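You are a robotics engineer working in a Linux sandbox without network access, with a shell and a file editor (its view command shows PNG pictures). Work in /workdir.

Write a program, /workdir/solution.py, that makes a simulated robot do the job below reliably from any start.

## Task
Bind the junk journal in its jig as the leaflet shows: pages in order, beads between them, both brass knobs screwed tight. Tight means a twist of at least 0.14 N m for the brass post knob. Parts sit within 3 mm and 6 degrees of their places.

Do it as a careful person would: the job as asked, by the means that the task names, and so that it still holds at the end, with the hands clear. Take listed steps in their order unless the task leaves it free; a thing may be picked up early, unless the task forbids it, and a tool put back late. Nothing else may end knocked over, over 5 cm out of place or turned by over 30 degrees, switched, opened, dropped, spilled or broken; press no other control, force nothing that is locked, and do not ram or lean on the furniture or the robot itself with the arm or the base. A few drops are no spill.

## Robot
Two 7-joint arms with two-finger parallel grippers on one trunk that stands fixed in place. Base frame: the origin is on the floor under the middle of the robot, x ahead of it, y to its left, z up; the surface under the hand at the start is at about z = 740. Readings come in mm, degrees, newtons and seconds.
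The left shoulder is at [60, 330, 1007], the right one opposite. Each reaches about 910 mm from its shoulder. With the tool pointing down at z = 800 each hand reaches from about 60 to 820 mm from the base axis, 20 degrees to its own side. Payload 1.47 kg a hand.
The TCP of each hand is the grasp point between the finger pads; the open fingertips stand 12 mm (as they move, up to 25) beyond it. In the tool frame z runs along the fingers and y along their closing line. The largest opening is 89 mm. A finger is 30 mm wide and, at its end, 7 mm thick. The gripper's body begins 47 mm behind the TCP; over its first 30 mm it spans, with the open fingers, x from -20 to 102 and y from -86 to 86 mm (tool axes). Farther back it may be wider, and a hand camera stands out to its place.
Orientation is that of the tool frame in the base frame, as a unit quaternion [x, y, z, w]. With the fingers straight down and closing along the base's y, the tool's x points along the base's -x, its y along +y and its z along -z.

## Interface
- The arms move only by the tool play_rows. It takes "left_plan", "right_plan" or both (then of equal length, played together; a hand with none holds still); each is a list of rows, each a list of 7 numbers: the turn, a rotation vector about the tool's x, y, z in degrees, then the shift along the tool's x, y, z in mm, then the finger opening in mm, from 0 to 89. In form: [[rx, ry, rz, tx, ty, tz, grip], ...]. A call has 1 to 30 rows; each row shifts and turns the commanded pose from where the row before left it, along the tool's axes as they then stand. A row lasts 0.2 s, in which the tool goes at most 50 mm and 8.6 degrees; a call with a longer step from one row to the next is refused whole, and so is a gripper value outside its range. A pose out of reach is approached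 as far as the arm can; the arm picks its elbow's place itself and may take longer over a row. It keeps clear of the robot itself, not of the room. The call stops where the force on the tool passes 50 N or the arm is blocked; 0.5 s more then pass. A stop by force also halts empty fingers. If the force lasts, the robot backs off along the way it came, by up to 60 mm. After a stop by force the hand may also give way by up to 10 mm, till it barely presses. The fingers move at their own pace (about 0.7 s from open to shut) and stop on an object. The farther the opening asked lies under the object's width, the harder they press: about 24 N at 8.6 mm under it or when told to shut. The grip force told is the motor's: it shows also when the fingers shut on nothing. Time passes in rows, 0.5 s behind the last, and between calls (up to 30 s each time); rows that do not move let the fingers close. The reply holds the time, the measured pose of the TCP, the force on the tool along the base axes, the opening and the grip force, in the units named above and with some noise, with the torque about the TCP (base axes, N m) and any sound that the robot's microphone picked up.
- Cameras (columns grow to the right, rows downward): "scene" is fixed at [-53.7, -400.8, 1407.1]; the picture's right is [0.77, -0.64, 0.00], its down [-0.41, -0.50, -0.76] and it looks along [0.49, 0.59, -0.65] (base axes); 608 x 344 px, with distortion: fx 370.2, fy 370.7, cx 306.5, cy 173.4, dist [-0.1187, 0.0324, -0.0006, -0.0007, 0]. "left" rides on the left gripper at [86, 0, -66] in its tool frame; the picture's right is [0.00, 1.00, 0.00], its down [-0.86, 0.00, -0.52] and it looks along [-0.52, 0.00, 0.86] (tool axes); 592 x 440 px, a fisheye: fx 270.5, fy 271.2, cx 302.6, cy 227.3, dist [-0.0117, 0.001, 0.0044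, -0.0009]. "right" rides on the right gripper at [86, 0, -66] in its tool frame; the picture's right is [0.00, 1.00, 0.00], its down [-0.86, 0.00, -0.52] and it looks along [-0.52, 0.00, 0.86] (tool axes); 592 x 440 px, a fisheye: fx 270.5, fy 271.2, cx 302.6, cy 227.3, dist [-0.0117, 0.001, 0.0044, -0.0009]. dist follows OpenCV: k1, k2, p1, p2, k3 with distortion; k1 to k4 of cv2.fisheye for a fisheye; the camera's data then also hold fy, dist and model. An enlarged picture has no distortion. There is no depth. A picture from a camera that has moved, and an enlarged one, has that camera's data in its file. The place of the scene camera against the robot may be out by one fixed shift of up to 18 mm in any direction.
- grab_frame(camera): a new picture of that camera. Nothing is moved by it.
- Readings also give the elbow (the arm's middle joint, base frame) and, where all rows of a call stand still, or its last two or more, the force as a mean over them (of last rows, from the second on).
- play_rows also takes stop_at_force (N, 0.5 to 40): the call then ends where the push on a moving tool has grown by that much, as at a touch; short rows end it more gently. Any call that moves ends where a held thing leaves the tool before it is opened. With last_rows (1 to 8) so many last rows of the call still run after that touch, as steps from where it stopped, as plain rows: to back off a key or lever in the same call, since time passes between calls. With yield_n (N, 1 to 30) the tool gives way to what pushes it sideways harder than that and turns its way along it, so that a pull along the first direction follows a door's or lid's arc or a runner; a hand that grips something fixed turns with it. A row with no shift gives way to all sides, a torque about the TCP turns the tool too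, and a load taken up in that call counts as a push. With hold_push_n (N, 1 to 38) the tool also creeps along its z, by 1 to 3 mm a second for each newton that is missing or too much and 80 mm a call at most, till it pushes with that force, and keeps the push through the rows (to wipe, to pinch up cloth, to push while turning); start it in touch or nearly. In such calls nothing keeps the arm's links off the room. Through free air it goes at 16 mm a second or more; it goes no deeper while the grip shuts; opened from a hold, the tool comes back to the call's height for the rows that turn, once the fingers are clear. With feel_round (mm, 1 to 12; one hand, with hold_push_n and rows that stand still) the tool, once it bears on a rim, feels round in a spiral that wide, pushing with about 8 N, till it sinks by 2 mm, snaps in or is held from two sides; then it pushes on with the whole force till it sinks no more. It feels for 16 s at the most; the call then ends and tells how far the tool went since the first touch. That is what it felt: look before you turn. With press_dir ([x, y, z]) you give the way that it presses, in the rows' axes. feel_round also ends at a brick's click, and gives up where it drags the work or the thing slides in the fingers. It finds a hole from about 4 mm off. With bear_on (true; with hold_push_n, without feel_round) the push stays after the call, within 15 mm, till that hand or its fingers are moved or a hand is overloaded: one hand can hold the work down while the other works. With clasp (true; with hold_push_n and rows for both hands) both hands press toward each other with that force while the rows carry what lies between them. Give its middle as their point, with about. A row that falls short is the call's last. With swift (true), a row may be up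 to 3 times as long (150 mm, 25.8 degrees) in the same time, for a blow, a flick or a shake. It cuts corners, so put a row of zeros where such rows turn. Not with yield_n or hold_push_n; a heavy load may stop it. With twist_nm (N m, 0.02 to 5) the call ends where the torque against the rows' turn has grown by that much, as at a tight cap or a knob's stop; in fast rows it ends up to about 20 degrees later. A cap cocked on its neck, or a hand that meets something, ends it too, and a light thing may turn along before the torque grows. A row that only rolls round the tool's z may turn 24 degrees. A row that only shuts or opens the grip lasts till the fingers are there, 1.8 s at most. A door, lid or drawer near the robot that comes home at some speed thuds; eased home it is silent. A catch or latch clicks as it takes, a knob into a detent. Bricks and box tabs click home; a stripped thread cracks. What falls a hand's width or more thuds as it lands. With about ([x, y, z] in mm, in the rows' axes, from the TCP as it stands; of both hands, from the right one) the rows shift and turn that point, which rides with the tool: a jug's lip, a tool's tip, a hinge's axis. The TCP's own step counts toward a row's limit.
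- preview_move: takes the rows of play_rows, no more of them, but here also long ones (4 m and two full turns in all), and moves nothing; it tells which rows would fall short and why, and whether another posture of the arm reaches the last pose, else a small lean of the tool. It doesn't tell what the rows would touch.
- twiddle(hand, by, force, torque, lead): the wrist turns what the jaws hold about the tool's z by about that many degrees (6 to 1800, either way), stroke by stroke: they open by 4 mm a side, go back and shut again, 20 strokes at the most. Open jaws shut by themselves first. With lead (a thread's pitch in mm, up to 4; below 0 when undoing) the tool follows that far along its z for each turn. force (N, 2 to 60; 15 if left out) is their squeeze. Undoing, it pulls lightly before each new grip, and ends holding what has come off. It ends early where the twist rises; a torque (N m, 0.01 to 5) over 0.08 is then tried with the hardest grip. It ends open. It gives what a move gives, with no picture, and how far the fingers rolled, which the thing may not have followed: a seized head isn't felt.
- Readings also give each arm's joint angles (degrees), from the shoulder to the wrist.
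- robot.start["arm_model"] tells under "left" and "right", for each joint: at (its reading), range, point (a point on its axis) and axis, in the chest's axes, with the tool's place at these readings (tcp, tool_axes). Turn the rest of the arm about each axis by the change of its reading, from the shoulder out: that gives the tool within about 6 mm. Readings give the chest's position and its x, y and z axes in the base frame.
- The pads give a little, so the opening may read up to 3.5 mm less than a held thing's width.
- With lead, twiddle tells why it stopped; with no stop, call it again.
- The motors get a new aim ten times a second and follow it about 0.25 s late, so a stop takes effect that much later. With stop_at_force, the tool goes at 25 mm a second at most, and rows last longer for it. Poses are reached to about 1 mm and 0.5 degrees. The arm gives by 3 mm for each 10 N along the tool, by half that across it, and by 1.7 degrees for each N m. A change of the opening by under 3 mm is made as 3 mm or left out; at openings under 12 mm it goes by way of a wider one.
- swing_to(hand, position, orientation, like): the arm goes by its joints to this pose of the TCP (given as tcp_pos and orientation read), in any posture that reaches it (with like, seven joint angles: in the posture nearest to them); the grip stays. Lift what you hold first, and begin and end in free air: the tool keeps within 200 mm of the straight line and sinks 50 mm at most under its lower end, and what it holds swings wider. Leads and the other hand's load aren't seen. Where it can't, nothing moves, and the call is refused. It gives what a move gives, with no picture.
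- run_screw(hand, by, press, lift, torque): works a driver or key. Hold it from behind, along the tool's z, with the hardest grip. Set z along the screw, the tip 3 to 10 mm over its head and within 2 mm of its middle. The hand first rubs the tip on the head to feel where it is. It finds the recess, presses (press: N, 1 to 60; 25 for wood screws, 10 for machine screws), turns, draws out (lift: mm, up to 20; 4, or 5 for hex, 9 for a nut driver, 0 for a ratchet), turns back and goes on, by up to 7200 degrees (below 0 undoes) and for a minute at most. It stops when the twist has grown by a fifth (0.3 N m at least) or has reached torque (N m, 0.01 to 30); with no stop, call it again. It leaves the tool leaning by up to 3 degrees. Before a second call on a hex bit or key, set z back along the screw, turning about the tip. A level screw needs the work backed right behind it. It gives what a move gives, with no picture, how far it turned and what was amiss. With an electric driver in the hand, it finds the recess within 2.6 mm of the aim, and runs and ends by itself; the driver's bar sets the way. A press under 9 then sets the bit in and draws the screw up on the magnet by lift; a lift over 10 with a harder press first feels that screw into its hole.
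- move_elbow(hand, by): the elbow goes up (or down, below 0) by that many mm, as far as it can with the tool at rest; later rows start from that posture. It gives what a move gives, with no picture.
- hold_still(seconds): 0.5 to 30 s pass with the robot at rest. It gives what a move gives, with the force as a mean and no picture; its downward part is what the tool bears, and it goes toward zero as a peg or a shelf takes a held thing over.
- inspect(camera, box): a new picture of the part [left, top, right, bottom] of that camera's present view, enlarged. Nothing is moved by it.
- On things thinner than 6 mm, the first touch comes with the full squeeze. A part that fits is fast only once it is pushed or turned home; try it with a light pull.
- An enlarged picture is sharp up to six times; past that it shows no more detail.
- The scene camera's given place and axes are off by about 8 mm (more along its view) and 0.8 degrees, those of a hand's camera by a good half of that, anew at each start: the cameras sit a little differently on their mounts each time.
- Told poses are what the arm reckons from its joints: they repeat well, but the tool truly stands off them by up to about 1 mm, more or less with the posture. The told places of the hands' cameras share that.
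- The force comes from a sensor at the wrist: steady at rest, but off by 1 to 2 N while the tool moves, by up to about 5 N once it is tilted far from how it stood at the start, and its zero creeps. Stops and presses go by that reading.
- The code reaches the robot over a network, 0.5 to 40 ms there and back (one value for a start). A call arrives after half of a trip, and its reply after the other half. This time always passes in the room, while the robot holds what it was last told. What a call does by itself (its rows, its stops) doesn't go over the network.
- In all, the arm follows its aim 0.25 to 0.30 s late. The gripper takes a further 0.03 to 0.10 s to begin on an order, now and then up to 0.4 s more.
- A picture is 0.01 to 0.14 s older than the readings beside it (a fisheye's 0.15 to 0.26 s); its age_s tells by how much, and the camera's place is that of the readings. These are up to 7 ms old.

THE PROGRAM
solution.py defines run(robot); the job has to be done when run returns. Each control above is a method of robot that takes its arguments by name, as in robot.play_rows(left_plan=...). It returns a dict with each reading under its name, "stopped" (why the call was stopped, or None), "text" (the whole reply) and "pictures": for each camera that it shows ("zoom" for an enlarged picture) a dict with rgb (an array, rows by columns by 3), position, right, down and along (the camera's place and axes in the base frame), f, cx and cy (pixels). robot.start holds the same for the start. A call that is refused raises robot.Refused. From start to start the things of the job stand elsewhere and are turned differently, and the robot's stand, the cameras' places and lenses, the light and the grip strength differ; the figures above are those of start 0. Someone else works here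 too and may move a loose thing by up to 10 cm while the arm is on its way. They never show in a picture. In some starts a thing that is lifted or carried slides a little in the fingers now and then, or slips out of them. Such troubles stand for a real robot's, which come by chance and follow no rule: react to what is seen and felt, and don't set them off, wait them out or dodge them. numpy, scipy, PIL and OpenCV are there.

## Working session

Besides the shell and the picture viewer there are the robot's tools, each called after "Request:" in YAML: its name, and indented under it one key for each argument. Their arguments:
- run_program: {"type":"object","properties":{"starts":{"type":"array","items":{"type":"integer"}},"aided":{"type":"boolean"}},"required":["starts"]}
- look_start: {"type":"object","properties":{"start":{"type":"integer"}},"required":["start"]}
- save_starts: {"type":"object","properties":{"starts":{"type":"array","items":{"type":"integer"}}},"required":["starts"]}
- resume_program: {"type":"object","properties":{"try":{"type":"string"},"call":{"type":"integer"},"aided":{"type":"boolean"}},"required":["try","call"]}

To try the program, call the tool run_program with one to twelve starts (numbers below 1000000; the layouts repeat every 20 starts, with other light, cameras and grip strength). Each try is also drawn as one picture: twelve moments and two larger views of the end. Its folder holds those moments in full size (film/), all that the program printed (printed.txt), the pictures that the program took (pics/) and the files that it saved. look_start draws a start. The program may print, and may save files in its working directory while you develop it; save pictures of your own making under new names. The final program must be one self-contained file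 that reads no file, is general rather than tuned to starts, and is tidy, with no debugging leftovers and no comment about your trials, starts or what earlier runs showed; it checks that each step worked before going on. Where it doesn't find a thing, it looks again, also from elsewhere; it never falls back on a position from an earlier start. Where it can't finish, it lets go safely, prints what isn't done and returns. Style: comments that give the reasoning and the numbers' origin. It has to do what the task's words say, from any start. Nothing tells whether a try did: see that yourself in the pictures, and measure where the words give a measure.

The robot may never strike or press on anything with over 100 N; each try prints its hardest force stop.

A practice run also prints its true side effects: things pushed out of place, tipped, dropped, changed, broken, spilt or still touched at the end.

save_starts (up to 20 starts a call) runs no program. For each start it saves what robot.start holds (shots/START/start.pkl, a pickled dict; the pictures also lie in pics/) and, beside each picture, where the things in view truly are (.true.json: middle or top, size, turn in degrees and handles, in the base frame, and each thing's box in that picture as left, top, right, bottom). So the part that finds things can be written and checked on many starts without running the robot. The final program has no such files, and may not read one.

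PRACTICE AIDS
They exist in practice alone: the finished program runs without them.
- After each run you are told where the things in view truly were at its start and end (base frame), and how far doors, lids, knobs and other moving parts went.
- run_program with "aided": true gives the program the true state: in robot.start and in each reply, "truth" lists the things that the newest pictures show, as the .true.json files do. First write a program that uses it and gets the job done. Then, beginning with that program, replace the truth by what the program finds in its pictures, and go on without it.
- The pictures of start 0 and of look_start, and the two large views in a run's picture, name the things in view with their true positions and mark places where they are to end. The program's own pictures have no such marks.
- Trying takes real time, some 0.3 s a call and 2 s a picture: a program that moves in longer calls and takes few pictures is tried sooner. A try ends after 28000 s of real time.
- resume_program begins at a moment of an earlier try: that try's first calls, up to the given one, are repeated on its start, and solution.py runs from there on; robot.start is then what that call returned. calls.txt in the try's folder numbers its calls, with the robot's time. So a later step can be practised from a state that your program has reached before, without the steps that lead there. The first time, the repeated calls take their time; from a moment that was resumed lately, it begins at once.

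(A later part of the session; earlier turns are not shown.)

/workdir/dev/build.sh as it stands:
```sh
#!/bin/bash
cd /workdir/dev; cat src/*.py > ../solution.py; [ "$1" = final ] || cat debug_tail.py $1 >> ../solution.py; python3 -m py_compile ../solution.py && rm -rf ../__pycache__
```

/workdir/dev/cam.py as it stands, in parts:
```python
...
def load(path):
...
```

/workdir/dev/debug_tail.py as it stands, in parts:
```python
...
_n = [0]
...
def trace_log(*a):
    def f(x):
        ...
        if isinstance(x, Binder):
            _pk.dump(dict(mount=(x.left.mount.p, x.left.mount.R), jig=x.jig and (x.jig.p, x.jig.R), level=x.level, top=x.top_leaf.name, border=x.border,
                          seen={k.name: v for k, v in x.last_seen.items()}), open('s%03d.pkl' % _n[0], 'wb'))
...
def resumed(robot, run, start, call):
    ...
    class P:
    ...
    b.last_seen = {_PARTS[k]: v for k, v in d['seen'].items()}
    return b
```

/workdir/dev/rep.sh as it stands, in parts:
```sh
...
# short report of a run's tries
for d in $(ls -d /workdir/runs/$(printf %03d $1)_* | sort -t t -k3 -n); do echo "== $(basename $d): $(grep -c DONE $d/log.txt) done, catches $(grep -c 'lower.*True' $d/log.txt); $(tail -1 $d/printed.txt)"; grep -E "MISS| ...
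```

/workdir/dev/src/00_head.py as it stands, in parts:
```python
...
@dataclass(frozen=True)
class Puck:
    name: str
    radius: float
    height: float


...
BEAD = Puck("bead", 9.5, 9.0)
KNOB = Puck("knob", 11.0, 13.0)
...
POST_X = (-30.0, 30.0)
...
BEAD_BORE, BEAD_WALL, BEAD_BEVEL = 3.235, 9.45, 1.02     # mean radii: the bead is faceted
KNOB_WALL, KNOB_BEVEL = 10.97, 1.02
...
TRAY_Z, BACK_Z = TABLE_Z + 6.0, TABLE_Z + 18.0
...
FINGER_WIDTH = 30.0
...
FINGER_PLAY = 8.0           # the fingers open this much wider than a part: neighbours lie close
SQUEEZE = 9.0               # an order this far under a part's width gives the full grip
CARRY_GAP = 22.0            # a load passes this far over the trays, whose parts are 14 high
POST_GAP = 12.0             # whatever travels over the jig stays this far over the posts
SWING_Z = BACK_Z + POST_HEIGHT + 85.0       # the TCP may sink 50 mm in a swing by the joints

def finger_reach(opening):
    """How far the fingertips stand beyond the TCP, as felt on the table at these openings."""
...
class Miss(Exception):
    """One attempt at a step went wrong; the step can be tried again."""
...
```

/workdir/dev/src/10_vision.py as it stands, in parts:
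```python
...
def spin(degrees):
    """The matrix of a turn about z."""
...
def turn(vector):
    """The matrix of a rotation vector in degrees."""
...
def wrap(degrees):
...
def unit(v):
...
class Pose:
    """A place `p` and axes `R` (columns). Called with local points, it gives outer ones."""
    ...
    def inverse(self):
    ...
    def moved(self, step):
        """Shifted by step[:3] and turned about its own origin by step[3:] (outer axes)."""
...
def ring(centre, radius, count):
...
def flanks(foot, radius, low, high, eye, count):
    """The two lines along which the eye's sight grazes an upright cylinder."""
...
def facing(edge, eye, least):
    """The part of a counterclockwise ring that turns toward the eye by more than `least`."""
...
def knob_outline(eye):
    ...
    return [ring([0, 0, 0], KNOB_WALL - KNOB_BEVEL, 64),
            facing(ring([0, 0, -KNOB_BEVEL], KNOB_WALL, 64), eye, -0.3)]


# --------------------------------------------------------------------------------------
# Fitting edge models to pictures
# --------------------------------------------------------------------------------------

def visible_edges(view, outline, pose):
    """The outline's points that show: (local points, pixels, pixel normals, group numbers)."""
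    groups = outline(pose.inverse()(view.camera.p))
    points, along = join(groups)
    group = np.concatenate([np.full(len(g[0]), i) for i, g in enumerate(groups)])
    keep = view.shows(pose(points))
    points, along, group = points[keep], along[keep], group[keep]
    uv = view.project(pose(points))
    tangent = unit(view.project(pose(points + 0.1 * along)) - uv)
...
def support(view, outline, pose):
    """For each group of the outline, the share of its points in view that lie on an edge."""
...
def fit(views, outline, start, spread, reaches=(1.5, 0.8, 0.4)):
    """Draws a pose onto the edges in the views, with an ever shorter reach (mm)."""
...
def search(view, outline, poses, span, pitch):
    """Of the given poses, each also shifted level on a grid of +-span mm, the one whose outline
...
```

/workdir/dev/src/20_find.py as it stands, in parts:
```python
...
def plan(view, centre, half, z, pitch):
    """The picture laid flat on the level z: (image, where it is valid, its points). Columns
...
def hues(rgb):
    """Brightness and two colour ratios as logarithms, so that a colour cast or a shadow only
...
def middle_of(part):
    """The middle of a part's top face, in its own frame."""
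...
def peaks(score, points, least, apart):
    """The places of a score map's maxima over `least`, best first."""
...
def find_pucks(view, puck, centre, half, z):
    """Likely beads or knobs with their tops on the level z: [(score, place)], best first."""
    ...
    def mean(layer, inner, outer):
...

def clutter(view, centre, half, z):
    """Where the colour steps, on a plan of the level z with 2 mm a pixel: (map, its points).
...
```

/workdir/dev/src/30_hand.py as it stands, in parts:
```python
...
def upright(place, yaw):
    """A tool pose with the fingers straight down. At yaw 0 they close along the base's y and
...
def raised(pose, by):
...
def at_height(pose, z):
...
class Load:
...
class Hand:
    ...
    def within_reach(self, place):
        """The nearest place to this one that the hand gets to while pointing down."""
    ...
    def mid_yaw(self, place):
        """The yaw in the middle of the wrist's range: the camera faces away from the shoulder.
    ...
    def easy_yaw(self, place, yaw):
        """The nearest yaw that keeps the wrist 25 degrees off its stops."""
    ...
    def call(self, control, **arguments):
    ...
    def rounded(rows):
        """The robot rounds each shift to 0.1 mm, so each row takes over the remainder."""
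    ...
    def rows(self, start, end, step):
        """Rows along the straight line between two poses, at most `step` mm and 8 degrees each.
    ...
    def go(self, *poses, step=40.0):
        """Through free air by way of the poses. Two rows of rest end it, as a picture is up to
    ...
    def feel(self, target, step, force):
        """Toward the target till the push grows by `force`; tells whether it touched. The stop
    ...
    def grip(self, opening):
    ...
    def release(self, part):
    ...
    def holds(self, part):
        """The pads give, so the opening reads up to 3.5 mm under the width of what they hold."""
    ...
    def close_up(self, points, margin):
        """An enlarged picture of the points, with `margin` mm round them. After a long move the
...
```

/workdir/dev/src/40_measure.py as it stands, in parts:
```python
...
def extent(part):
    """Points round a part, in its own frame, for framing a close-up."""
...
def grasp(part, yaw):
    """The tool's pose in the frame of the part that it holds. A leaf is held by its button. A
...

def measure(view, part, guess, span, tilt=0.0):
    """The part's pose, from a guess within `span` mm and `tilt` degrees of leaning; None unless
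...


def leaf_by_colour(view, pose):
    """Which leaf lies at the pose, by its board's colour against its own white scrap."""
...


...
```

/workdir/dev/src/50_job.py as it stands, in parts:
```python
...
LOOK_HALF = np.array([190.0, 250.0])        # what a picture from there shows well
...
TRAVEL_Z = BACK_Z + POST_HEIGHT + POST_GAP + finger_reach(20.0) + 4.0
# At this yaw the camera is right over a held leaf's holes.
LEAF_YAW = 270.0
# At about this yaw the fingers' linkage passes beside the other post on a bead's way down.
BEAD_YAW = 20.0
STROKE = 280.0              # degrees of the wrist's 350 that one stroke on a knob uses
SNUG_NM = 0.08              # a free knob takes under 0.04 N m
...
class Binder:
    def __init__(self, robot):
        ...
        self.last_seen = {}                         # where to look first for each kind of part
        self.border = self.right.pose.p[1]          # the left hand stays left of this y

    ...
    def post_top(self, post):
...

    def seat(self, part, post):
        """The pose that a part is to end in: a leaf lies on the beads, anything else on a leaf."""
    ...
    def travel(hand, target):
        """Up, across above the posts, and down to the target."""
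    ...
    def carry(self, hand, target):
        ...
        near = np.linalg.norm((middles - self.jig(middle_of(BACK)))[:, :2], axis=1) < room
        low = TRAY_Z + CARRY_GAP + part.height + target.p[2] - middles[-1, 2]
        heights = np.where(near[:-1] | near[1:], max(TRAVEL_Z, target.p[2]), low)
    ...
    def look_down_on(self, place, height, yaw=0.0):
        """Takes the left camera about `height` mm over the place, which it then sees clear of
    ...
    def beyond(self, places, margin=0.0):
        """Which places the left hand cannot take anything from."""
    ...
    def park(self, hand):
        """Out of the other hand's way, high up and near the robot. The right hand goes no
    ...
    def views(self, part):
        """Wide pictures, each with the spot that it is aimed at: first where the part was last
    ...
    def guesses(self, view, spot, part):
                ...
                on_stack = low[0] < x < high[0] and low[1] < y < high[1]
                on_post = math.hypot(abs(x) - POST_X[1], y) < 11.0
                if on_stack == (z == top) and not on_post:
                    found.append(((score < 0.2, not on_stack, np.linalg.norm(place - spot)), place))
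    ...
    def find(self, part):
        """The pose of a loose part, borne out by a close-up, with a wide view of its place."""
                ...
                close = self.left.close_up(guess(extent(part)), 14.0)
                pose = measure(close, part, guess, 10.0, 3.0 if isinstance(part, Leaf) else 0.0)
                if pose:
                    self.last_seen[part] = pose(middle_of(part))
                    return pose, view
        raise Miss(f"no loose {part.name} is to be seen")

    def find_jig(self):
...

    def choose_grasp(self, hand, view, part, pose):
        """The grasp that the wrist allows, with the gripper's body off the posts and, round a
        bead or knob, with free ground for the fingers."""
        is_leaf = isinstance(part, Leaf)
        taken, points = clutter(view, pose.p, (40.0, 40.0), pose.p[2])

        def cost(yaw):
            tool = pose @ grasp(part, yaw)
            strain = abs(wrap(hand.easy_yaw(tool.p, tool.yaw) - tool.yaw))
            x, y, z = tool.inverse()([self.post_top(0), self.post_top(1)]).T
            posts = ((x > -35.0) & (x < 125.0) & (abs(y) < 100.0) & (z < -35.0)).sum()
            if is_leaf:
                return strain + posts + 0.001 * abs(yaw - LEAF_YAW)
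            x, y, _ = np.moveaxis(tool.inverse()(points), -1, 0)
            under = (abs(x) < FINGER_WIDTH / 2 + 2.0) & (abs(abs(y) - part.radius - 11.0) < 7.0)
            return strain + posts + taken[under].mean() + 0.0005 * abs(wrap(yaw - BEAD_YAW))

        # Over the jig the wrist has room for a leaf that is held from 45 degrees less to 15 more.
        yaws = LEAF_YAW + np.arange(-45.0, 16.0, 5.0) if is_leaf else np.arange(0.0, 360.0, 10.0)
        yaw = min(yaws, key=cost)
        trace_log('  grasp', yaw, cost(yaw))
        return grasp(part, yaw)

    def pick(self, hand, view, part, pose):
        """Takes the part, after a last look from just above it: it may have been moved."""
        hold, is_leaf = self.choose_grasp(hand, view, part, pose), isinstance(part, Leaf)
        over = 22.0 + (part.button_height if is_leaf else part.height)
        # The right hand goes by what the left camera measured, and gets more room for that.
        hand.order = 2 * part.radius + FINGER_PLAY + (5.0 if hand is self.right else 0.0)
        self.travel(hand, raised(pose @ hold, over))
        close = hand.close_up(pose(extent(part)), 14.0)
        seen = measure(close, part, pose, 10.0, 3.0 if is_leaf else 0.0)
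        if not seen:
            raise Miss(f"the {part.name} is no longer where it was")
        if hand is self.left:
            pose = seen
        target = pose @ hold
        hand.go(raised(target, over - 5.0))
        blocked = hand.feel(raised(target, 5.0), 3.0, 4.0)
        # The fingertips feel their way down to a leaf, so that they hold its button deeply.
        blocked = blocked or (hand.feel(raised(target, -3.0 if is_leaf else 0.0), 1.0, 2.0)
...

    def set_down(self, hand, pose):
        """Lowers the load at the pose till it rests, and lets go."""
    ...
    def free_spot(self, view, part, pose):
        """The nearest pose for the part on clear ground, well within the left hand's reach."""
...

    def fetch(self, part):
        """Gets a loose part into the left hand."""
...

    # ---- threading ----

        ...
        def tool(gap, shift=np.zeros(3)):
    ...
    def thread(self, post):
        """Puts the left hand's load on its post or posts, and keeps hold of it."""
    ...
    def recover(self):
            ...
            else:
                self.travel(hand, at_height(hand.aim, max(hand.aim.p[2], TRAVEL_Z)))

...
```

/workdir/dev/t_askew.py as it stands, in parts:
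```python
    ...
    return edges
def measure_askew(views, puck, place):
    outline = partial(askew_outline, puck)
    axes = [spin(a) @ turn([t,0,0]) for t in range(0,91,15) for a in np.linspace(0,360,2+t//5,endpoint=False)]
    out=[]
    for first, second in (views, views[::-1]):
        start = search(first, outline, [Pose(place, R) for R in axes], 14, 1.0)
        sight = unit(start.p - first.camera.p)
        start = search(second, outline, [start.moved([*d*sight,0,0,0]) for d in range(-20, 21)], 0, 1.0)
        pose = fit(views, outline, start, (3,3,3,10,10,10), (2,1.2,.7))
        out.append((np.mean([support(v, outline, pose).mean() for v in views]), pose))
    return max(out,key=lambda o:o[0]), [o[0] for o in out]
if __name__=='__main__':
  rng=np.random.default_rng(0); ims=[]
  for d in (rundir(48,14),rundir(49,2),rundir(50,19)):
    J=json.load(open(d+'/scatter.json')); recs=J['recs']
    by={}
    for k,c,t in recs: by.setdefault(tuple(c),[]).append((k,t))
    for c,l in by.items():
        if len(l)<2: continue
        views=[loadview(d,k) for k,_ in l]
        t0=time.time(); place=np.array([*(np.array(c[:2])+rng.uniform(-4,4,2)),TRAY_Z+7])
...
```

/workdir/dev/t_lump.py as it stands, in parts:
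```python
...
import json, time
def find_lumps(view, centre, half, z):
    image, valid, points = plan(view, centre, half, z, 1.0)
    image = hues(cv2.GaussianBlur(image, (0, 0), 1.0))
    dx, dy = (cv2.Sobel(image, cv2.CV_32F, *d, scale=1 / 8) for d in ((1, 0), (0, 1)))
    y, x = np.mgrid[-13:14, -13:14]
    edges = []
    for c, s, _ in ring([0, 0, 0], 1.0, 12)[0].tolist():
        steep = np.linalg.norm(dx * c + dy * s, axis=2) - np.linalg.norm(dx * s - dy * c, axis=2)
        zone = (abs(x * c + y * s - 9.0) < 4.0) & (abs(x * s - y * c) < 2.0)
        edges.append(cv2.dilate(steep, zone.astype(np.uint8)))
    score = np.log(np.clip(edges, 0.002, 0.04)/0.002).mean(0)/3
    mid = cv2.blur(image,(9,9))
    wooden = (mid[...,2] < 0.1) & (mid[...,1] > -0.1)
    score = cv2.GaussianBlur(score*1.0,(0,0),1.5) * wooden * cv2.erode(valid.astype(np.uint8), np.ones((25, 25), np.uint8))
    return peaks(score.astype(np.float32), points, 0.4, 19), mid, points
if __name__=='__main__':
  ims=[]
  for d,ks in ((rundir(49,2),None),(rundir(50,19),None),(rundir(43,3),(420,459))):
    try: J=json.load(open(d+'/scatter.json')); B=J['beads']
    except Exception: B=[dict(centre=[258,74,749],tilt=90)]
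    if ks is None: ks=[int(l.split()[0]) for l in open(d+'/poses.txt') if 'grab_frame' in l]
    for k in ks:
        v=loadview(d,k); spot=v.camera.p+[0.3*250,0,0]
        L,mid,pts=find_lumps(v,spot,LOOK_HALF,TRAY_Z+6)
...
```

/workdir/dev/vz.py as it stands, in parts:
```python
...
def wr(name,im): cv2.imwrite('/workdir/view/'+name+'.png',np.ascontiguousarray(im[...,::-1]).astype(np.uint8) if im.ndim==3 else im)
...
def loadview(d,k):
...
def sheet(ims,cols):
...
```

```bash
cd /workdir/dev; cp -r src /workdir/src_before_stray; python3 - <<'EOF'
import re
def sub(path, old, new):
    s=open(path).read(); assert s.count(old)==1,(path,old,s.count(old)); open(path,'w').write(s.replace(old,new))

sub('src/00_head.py','''class Puck:
    name: str
    radius: float
    height: float
''','''class Puck:
    name: str
    radius: float
    height: float
''')

sub('src/10_vision.py','''            facing(ring([0, 0, -KNOB_BEVEL], KNOB_WALL, 64), eye, -0.3)]

''','''            facing(ring([0, 0, -KNOB_BEVEL], KNOB_WALL, 64), eye, -0.3)]


def askew_outline(puck, eye):
    """A bead or knob from any side, about its middle: its flanks, the rims of its two faces and
    its bore, which a knob has only below."""
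    half, bevel = math.copysign(puck.height / 2, eye[2]), math.copysign(BEAD_BEVEL, eye[2])
    edges = [flanks(np.zeros(3), puck.radius, bevel - half, half - bevel, eye, 8),
             ring([0, 0, half - bevel / 2], puck.radius - BEAD_BEVEL / 2, 40),
             facing(ring([0, 0, bevel - half], puck.radius, 40), eye, 0.1)]
    if abs(unit(eye)[2]) > 0.25 and (puck is BEAD or eye[2] < 0.0):
        edges.append(ring([0, 0, half], BEAD_BORE, 24))
    return edges

''')

sub('src/20_find.py','''def clutter(view''','''def find_lumps(view, centre, half, z):
    """Likely beads however they lie: pale wood with an edge on all sides, 5 to 13 mm from its
    middle. Returns [(score, place)], best first."""
    image, valid, points = plan(view, centre, half, z, 1.0)
    if not valid.any():
        return []
    image = hues(cv2.GaussianBlur(image, (0, 0), 1.0))
    dx, dy = (cv2.Sobel(image, cv2.CV_32F, *d, scale=1 / 8) for d in ((1, 0), (0, 1)))
    y, x = np.mgrid[-13:14, -13:14]
    edges = []
    for c, s, _ in ring([0, 0, 0], 1.0, 12)[0].tolist():
        steep = np.linalg.norm(dx * c + dy * s, axis=2) - np.linalg.norm(dx * s - dy * c, axis=2)
        sector = (abs(x * c + y * s - 9.0) < 4.0) & (abs(x * s - y * c) < 2.0)
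        edges.append(cv2.dilate(steep, sector.astype(np.uint8)))
    # From 0 for steps as faint as the wood's grain to 1 for twenty times that.
    score = np.log(np.clip(np.array(edges) / 0.002, 1.0, 20.0)).mean(0) / math.log(20.0)
    tint = cv2.blur(image, (9, 9)) - np.median(image[valid], axis=0)
    wooden = (tint[..., 0] > -0.08) & (np.linalg.norm(tint[..., 1:], axis=2) < 0.22)
    wooden &= cv2.erode(valid.astype(np.uint8), np.ones((25, 25), np.uint8)) > 0
    return peaks(cv2.GaussianBlur(score * wooden, (0, 0), 2.0).astype(np.float32), points, 0.55, 19)


def clutter(view''')

sub('src/40_measure.py','''def leaf_by_colour(view, pose):''','''def measure_askew(views, puck, place):
    """The pose of a bead or knob that may lie any way, from two views and a guess within 14 mm;
    None unless its edges bear it out. Each view in turn picks the axis, the other the distance."""
    outline, fits = partial(askew_outline, puck), []
    starts = [Pose(place, spin(yaw) @ turn([tilt, 0, 0]))
              for tilt in range(0, 91 if puck is BEAD else 136, 15)
              for yaw in np.linspace(0.0, 360.0, 2 + min(tilt, 90) // 5, endpoint=False)]
    for first, second in (views, views[::-1]):
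        pose = search(first, outline, starts, 14.0, 1.0)
        sight = unit(pose.p - first.camera.p)
        pose = search(second, outline, [Pose(pose.p + d * sight, pose.R) for d in range(-24, 25)],
                      0.0, 1.0)
        pose = fit(views, outline, pose, (3, 3, 3, 10, 10, 10), (2.0, 1.2, 0.7))
        fits.append((np.mean([support(view, outline, pose).mean() for view in views]), pose))
    share, pose = max(fits, key=lambda one: one[0])
    trace_log('  askew', place, share, pose.p, pose.tilt)
    return pose @ Pose([0.0, 0.0, puck.height / 2]) if share > 0.45 else None


def leaf_by_colour(view, pose):''')

sub('src/40_measure.py','''def measure(view, part, guess''','''def is_askew(part, pose):
    """Only a bead or knob that did not pass for lying flat is given any tilt."""
    return isinstance(part, Puck) and pose.tilt > 0.01


def grasps(part, pose):
    """The tool poses that can take a part as it lies, each with a small cost for being unhandy."""
    if isinstance(part, Leaf):
        # Over the jig the wrist has room for a leaf that is held from 45 degrees less to 15 more.
        return [(pose @ grasp(part, LEAF_YAW + more), 0.001 * abs(more))
                for more in range(-45, 16, 5)]
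    if not is_askew(part, pose):
        return [(pose @ grasp(part, BEAD_YAW + more), 0.0005 * abs(more))
                for more in range(-180, 180, 10)]
    # Across its level diameter with the fingertips 3.5 mm under its middle, and the camera on the
    # side that its top faces. A grip by the pads' edge may keep the fingers off a neighbour.
    tcp = pose([0.0, 0.0, -part.height / 2]) + [0.0, 0.0, finger_reach(2 * part.radius) - 3.5]
    yaw = math.degrees(math.atan2(-pose.R[1, 2], -pose.R[0, 2]))
    return [(upright(tcp, yaw + more) @ Pose([aside, 0.0, 0.0]), 0.005 * (more + abs(aside)))
            for more in (0, 180) for aside in (0, -9, 9)]


def measure(view, part, guess''')

sub('src/50_job.py','''# At this yaw the camera is right over a held leaf's holes.
LEAF_YAW = 270.0
# At about this yaw the fingers' linkage passes beside the other post on a bead's way down.
BEAD_YAW = 20.0
''','')
sub('src/00_head.py','''SWING_Z = BACK_Z''','''# At this yaw the camera is right over a held leaf's holes.
LEAF_YAW = 270.0
# At about this yaw the fingers' linkage passes beside the other post on a bead's way down.
BEAD_YAW = 20.0
SWING_Z = BACK_Z''')

sub('src/50_job.py','''        self.border = self.right''','''        self.vacant = None                          # where the first bead lay: clear ground now
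        self.border = self.right''')

sub('src/50_job.py','''                pose = measure(close, part, guess, 10.0, 3.0 if isinstance(part, Leaf) else 0.0)
                if pose:
                    self.last_seen[part] = pose(middle_of(part))
                    return pose, view
        raise Miss(f"no loose {part.name} is to be seen")
''','''                span, tilt = (14.0, 3.0) if isinstance(part, Leaf) else (10.0, 0.0)
                pose = measure(close, part, guess, span, tilt)
                if pose:
                    self.last_seen[part] = pose(middle_of(part))
                    return pose, view
        if isinstance(part, Puck) and self.vacant is not None:
            return self.find_askew(part)
        raise Miss(f"no loose {part.name} is to be seen")

    def find_askew(self, puck):
        """As `find`, for a bead or knob that has fallen and now leans or stands on its rim."""
        z = TRAY_Z + 6.0
        for view, spot in self.views(puck):
            found = (find_lumps(view, spot, LOOK_HALF, z) if puck is BEAD
                     else find_pucks(view, puck, spot, LOOK_HALF, z))
            for _, place in found[:4]:
                slanted = []
                for yaw in (0.0, 90.0):
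                    self.look_down_on(place + spin(yaw) @ [0.0, 100.0, 0.0], 180.0, yaw)
                    slanted.append(self.left.close_up([place], 30.0))
                pose = measure_askew(slanted, puck, place)
                if pose and not self.on_post(pose.p):
                    return pose, view
        raise Miss(f"no loose {puck.name} is to be seen")
''')

sub('src/50_job.py','''    def seat(self, part, post):''','''    def on_post(self, place):
        x, y, _ = self.jig.inverse()(place)
        return math.hypot(abs(x) - POST_X[1], y) < 11.0

    def seat(self, part, post):''')
sub('src/50_job.py','''                on_post = math.hypot(abs(x) - POST_X[1], y) < 11.0
                if on_stack == (z == top) and not on_post:''','''                if on_stack == (z == top) and not self.on_post(sighted):''')

s=open('src/50_job.py').read()
a=s.index('    def choose_grasp('); b=s.index('    def set_down(')
s=s[:a]+'''    def choose_grasp(self, hand, view, part, pose):
        """The grasp that the wrist allows, with the gripper's body off the posts and, round a
        bead or knob, with free ground for the fingers. It is given in the part's frame."""
        taken, points = clutter(view, pose.p, (40.0, 40.0), pose.p[2])

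        def cost(tool, unhandy):
            strain = abs(wrap(hand.easy_yaw(tool.p, tool.yaw) - tool.yaw))
            x, y, z = tool.inverse()([self.post_top(0), self.post_top(1)]).T
            posts = ((x > -35.0) & (x < 125.0) & (abs(y) < 100.0) & (z < -35.0)).sum()
            x, y, _ = np.moveaxis(tool.inverse()(points), -1, 0)
            under = (abs(x) < FINGER_WIDTH / 2 + 2.0) & (abs(abs(y) - part.radius - 11.0) < 7.0)
            crowded = 0.0 if isinstance(part, Leaf) else taken[under].mean()
            return strain + 2.0 * posts + crowded + unhandy

        choice = min(grasps(part, pose), key=lambda choice: cost(*choice))
        trace_log('  grasp', choice[0].yaw, cost(*choice))
        return pose.inverse() @ choice[0]

    def pick(self, hand, view, part, pose):
        """Takes the part, after a last look from just above it: it may have been moved."""
        hold, is_leaf = self.choose_grasp(hand, view, part, pose), isinstance(part, Leaf)
        over = 22.0 + (part.button_height if is_leaf else part.height)
        # The right camera is not calibrated, so that hand goes by what the left one measured
        # from afar. It gets more room for that.
        rough = hand is self.right
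        hand.order = 2 * part.radius + FINGER_PLAY + (5.0 if rough else 0.0)
        self.travel(hand, raised(pose @ hold, over))
        if not is_askew(part, pose):
            close = hand.close_up(pose(extent(part)), 20.0 if rough else 14.0)
            seen = measure(close, part, pose, 16.0 if rough else 10.0, 3.0 if is_leaf else 0.0)
            if not seen:
                raise Miss(f"the {part.name} is no longer where it was")
            pose = pose if rough else seen
        target = pose @ hold
        hand.go(raised(target, over - 5.0))
        blocked = hand.feel(raised(target, 5.0), 3.0, 4.0)
        # Where the height is less sure, the fingertips feel their way on down to the ground.
        deeper = 0.0 if is_askew(part, pose) else 8.0 if rough else 3.0 if is_leaf else 0.0
        blocked = blocked or (hand.feel(raised(target, -deeper), 1.0, 2.0)
                              and hand.pose.p[2] > target.p[2] + 3.5)
        if blocked:
            raise Miss(f"the fingers met something beside the {part.name}")
        hand.grip(2 * part.radius - SQUEEZE)
        trace_log('grip', part.name, pose.p, hand.pose.p - target.p, hand.opening, hand.readings[hand.side + '_grasp_force'])
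        if not hand.holds(part):
            raise Miss(f"the {part.name} is not in the fingers")
        hand.load = Load(part, hand.pose.inverse() @ pose, pose)

'''+s[b:]
a=s.index('    def fetch('); b=s.index('    # ---- threading')
s=s[:a]+'''    def toppling(self, hand):
        """The pose at which a load that is held askew falls flat once it is let go. It would
        stay on its rim from 57 degrees on, so the tool leans, camera up, to leave 48."""
        puck, held = hand.load.part, hand.load.held
        lean = turn([0.0, float(np.clip(held.tilt - 48.0, 0.0, 45.0)), 0.0])
        axes = upright(self.vacant, hand.mid_yaw(self.vacant)).R @ lean @ held.R
        return Pose(self.vacant + axes[:, 2] * puck.height / 2, axes)

    def fetch(self, part):
        """Gets a loose part into the left hand. One that is too far or askew is first laid out
        handily."""
        pose, view = self.find(part)
        far = self.beyond((pose @ grasp(part, 0.0)).p)
        if far or is_askew(part, pose):
            hand = self.right if far else self.left
            if far:
                self.park(self.left)
            self.pick(hand, view, part, pose)
            self.set_down(hand, self.toppling(hand) if is_askew(part, pose)
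                          else self.free_spot(view, part, pose))
            if far:
                self.park(self.right)
            return self.fetch(part)
        self.pick(self.left, view, part, pose)
        if self.vacant is None:
            self.vacant = pose.p

'''+s[b:]
s=s.replace("self.travel(hand, at_height(hand.aim, max(hand.aim.p[2], TRAVEL_Z)))","self.travel(hand, at_height(hand.aim, max(hand.aim.p[2], SWING_Z + 5.0)))")
open('src/50_job.py','w').write(s)
EOF
grep -n "vacant" src/*.py; ./build.sh
```

```text
src/50_job.py:25:        self.vacant = None                          # where the first bead lay: clear ground now
src/50_job.py:159:        if isinstance(part, Puck) and self.vacant is not None:
src/50_job.py:317:        axes = upright(self.vacant, hand.mid_yaw(self.vacant)).R @ lean @ held.R
src/50_job.py:318:        return Pose(self.vacant + axes[:, 2] * puck.height / 2, axes)
src/50_job.py:336:        if self.vacant is None:
src/50_job.py:337:            self.vacant = pose.p
```

```bash
cd /workdir/dev; python3 - <<'EOF'
def sub(path, old, new):
    s=open(path).read(); assert s.count(old)==1,(path,old,s.count(old)); open(path,'w').write(s.replace(old,new))
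s=open('src/40_measure.py').read()
a=s.index('def grasps('); b=s.index('def measure(view')
s=s[:a]+'''def grasps(part, pose):
    """The tool poses that can take a part as it lies, each with a cost for being unhandy."""
    if isinstance(part, Leaf):
        # Over the jig the wrist has room for a leaf that is held from 45 degrees less to 15 more.
        return [(pose @ grasp(part, LEAF_YAW + more), 0.001 * abs(more))
                for more in range(-45, 16, 5)]
    if is_askew(part, pose):
        # Across its level diameter, 3.5 mm deeper than its middle, its top facing the camera.
        tcp = pose([0.0, 0.0, -part.height / 2]) + [0.0, 0.0, finger_reach(2 * part.radius) - 3.5]
        yaw = math.degrees(math.atan2(-pose.R[1, 2], -pose.R[0, 2]))
        centred = [(upright(tcp, yaw), 0.0), (upright(tcp, yaw + 180.0), 1.0)]
    else:
        centred = [(pose @ grasp(part, BEAD_YAW + more), 0.0005 * abs(more))
                   for more in range(-180, 180, 10)]
    # One that has rolled against a wall is had only with the pads' edges.
    return [(tool @ Pose([aside, 0.0, 0.0]), cost + 0.015 * abs(aside))
            for tool, cost in centred for aside in (0.0, -9.0, 9.0)]


'''+s[b:]
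open('src/40_measure.py','w').write(s)

s=open('src/20_find.py').read()
s=s.rstrip('\n')+'''


def off_ground(view, puck, pose):
    """As `clutter`, round a bead or knob, but all that lies beyond a step counts as taken: the
    tray is a wall to one that lies on the table."""
    taken, points = clutter(view, pose.p, (44.0, 44.0), pose.p[2] - puck.height / 2)
    _, patches = cv2.connectedComponents((~taken).astype(np.uint8), connectivity=4)
    near = np.linalg.norm((points - pose.p)[..., :2], axis=-1) < puck.radius + 11.0
    return patches != np.bincount(patches[near & ~taken], minlength=1).argmax(), points


'''
open('src/20_find.py','w').write(s)

sub('src/50_job.py','''        taken, points = clutter(view, pose.p, (40.0, 40.0), pose.p[2])
''','''        taken, points = off_ground(view, part, pose)
''')
s=open('src/50_job.py').read()
a=s.index('    def toppling('); b=s.index('    # ---- threading')
s=s[:a]+'''    def toppling(self, hand):
        """The pose at which to let go of a bead or knob so that it falls flat. It would stay on
        its rim from 57 degrees on, so the tool then leans, camera up, by half a right angle."""
        puck, held = hand.load.part, hand.load.held
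        lean = turn([0.0, 45.0 if held.tilt > 45.0 else 0.0, 0.0])
        axes = upright(self.vacant, hand.mid_yaw(self.vacant)).R @ lean @ held.R
        return Pose(self.vacant + axes[:, 2] * puck.height / 2, axes)

    def fetch(self, part):
        """Gets a loose part square into the left hand. One that lies too far or awkwardly is
        first laid down in a better place."""
        for _ in range(3):
            pose, view = self.find(part)
            hand = self.right if self.beyond((pose @ grasp(part, 0.0)).p) else self.left
            if self.vacant is None:
                self.vacant = hand.within_reach(pose.p)
            if hand is self.right:
                self.park(self.left)
            self.pick(hand, view, part, pose)
            awkward = is_askew(part, pose) or isinstance(part, Puck) and abs(hand.load.held.p[0]) > 5
            if hand is self.left and not awkward:
                return
            self.set_down(hand, self.toppling(hand) if awkward else self.free_spot(view, part, pose))
            if hand is self.right:
                self.park(hand)
        raise Miss(f"the {part.name} does not come to lie handily")

'''+s[b:]
s=s.replace("self.vacant = hand.within_reach(pose.p)","self.vacant = self.left.within_reach(pose.p)")
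s=s.replace('''        low = TRAY_Z + CARRY_GAP''','''        near |= is_askew(part, hand.load.origin)    # the fingers' corners dip as the tool leans
        low = TRAY_Z + CARRY_GAP''')
open('src/50_job.py','w').write(s)
s=open('debug_tail.py').read()
s=s.replace("border=x.border,","border=x.border, vacant=x.vacant,").replace("    return b\n","    b.vacant = d.get('vacant')\n    return b\n")
open('debug_tail.py','w').write(s)
EOF
./build.sh; grep -E "grasp|grip" /workdir/runs/047_start9/log.txt | head -8; grep -n grab /workdir/runs/047_start9/poses.txt | head -5 | cut -c1-80
cat > t.py <<'EOF'
from vz import *
import re, json
def best(view,part,pose,f):
    taken,points=f(view,part,pose); out=[]
    for tool,u in grasps(part,pose):
        x,y,_=np.moveaxis(tool.inverse()(points),-1,0)
        under=(abs(x)<17)&(abs(abs(y)-part.radius-11)<7)
        out.append((taken[under].mean()+u,round(tool.yaw),round((tool.inverse()(pose.p))[0])))
    return min(out),min(o for o in out if o[2]==0),taken
old=lambda view,part,pose: clutter(view,pose.p,(40.,40.),pose.p[2])
R=[];ims=[]
for d in sorted(glob.glob('/workdir/runs/04[67]_*')):
    wides=[int(l.split()[0]) for l in open(d+'/poses.txt') if 'grab_frame' in l]
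    for l in open(d+'/log.txt'):
        m=re.match(r'#(\d+) grip (bead|knob) \[([^\]]*)\]',l)
        if not m: continue
        k=max(w for w in wides if w<int(m[1])); part=BEAD if m[2]=='bead' else KNOB; pose=Pose([float(x) for x in m[3].split()])
        v=loadview(d,k); b,c,t=best(v,part,pose,off_ground); o=best(v,part,pose,old)
        R.append((c[0],o[1][0],b[2]!=0))
        if c[0]>0.12:
            print(d[-11:],k,part.name,b,c,o[1]); im=plan(v,pose.p,(44.,44.),pose.p[2]-4,0.5)[0]; ims+=[im,np.repeat(cv2.resize(t.astype(np.uint8)*255,im.shape[:2],interpolation=0)[...,None],3,2)]
R=np.array(R); print(len(R),np.percentile(R[:,:2],[50,90,99,100],axis=0),R[:,2].sum())
if ims: wr('a',sheet(ims[:32],8))
EOF
python3 t.py
```

```text
#49   grasp 350.00 0.02
#56 grip bead [ 421.84 -193.33  754.75] [0.46 0.13 0.25] 18.90 22.40
#72   grasp 20.00 0.00
#79 grip bead [ 421.63 -141.71  754.85] [ 0.27  0.21 -0.15] 17.60 21.00
#101   grasp 270.00 0.00
#109 grip cream page [541.97 313.6  747.66] [ 0.31 -0.5  -0.18] 24.10 27.80
#127   grasp 60.00 0.02
#134 grip bead [ 385.96 -149.05  754.67] [-0.06  0.25  0.43] 18.90 24.40
4:4 grab_frame left None [536.7 400.3 929.6] 26.3 88.8 [1.0, 4.6, -9.5, 118.0, 0
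42:42 grab_frame left None [536.3  65.3 929.8] 0.1 14.0 [22.7, 16.3, 7.1, 102.6,
47:47 grab_frame left None [ 417.1 -193.5  929.6] 0.2 14.0 [46.2, 35.2, 13.8, 75
70:70 grab_frame left None [ 433.4 -193.8  930.3] 0.2 26.8 [44.3, 37.4, 15.5, 71
99:99 grab_frame left None [550.6 250.7 930.6] 8.8 26.8 [1.1, 7.3, 8.4, 114.5, -
047_start18 370 bead (np.float64(0.4217857142857143), 0, -9) (np.float64(0.52), 60, 0) (np.float64(0.23794871794871794), 60, 0)
/047_start9 501 knob (np.float64(0.1300420168067227), -30, 0) (np.float64(0.1300420168067227), -30, 0) (np.float64(0.12584033613445378), -30, 0)
154 [[0.01 0.01]
 [0.04 0.04]
 [0.1  0.12]
 [0.52 0.24]] 1.0
```

View /workdir/view/a.png

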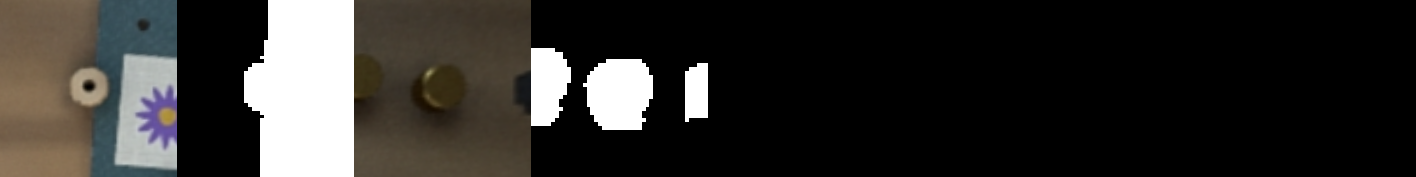

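```bash
cd /workdir/dev; cat > x_a.py <<'EOF'

import json as _json
_rng = np.random.default_rng(); _armed = [False]; _row = [None]
_play = Hand.play
def _dropping(self, rows, **options):
    if _row[0] is None or not self.load: return _play(self, rows, **options)
    k, _row[0] = _row[0], None
    if k == 'any': k = int(_rng.integers(4, max(5, len(rows) - 2)))
    k = min(k, len(rows) - 2); load, order = self.load, self.order
    head = rows[:k + 2]; plan_rows = [[*r, float(order if i < k else 2 * load.part.radius + 6)] for i, r in enumerate(self.rounded(head).tolist())]
    for f in range(0, len(plan_rows), 30): self.call('play_rows', **{self.side + '_plan': plan_rows[f:f + 30]})
    self.aim = self.pose
    self.call('play_rows', **{self.side + '_plan': [[0] * 6 + [float(order)]] * 2})
    trace_log('DROPPED', load.part.name, k, len(rows), (self.pose @ load.held)(middle_of(load.part)))
    if not self.holds(load.part): raise Miss(f"the {load.part.name} slipped out of the fingers")
    return False
Hand.play = _dropping
_carry = Binder.carry
def _carry2(self, hand, target):
    if _armed[0]:
        _armed[0] = False; _row[0] = int(_rng.integers(4, 11)) if _rng.random() < 0.65 else 'any'
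    return _carry(self, hand, target)
Binder.carry = _carry2
_call2 = Hand.call
def _truthful(self, control, **arguments):
    reply = _call2(self, control, **arguments)
    if control == 'grab_frame' and 'truth' in reply:
        T = reply['truth']; T = T if isinstance(T, list) else T['things']
        with open('truth.txt', 'a') as o: print(_n[0], _json.dumps([[t['name'], t.get('centre'), t.get('yaw'), t.get('tilt')] for t in T]), file=o)
    return reply
Hand.call = _truthful
_attempt = Binder.attempt
def _attempt2(self, what, step):
    _armed[0] = what.startswith(('bead', 'the ', 'knob')) and (not what.startswith('bead') or _rng.random() < 0.7)
    return _attempt(self, what, step)
Binder.attempt = _attempt2
def _fit(self, post, again):
    self.fetch(KNOB); self.thread(post); self.left.release(KNOB)
Binder.fit_knob = _fit
Binder.tighten = lambda self, again: None
EOF
./build.sh x_a.py
```

```text
(no output)
```

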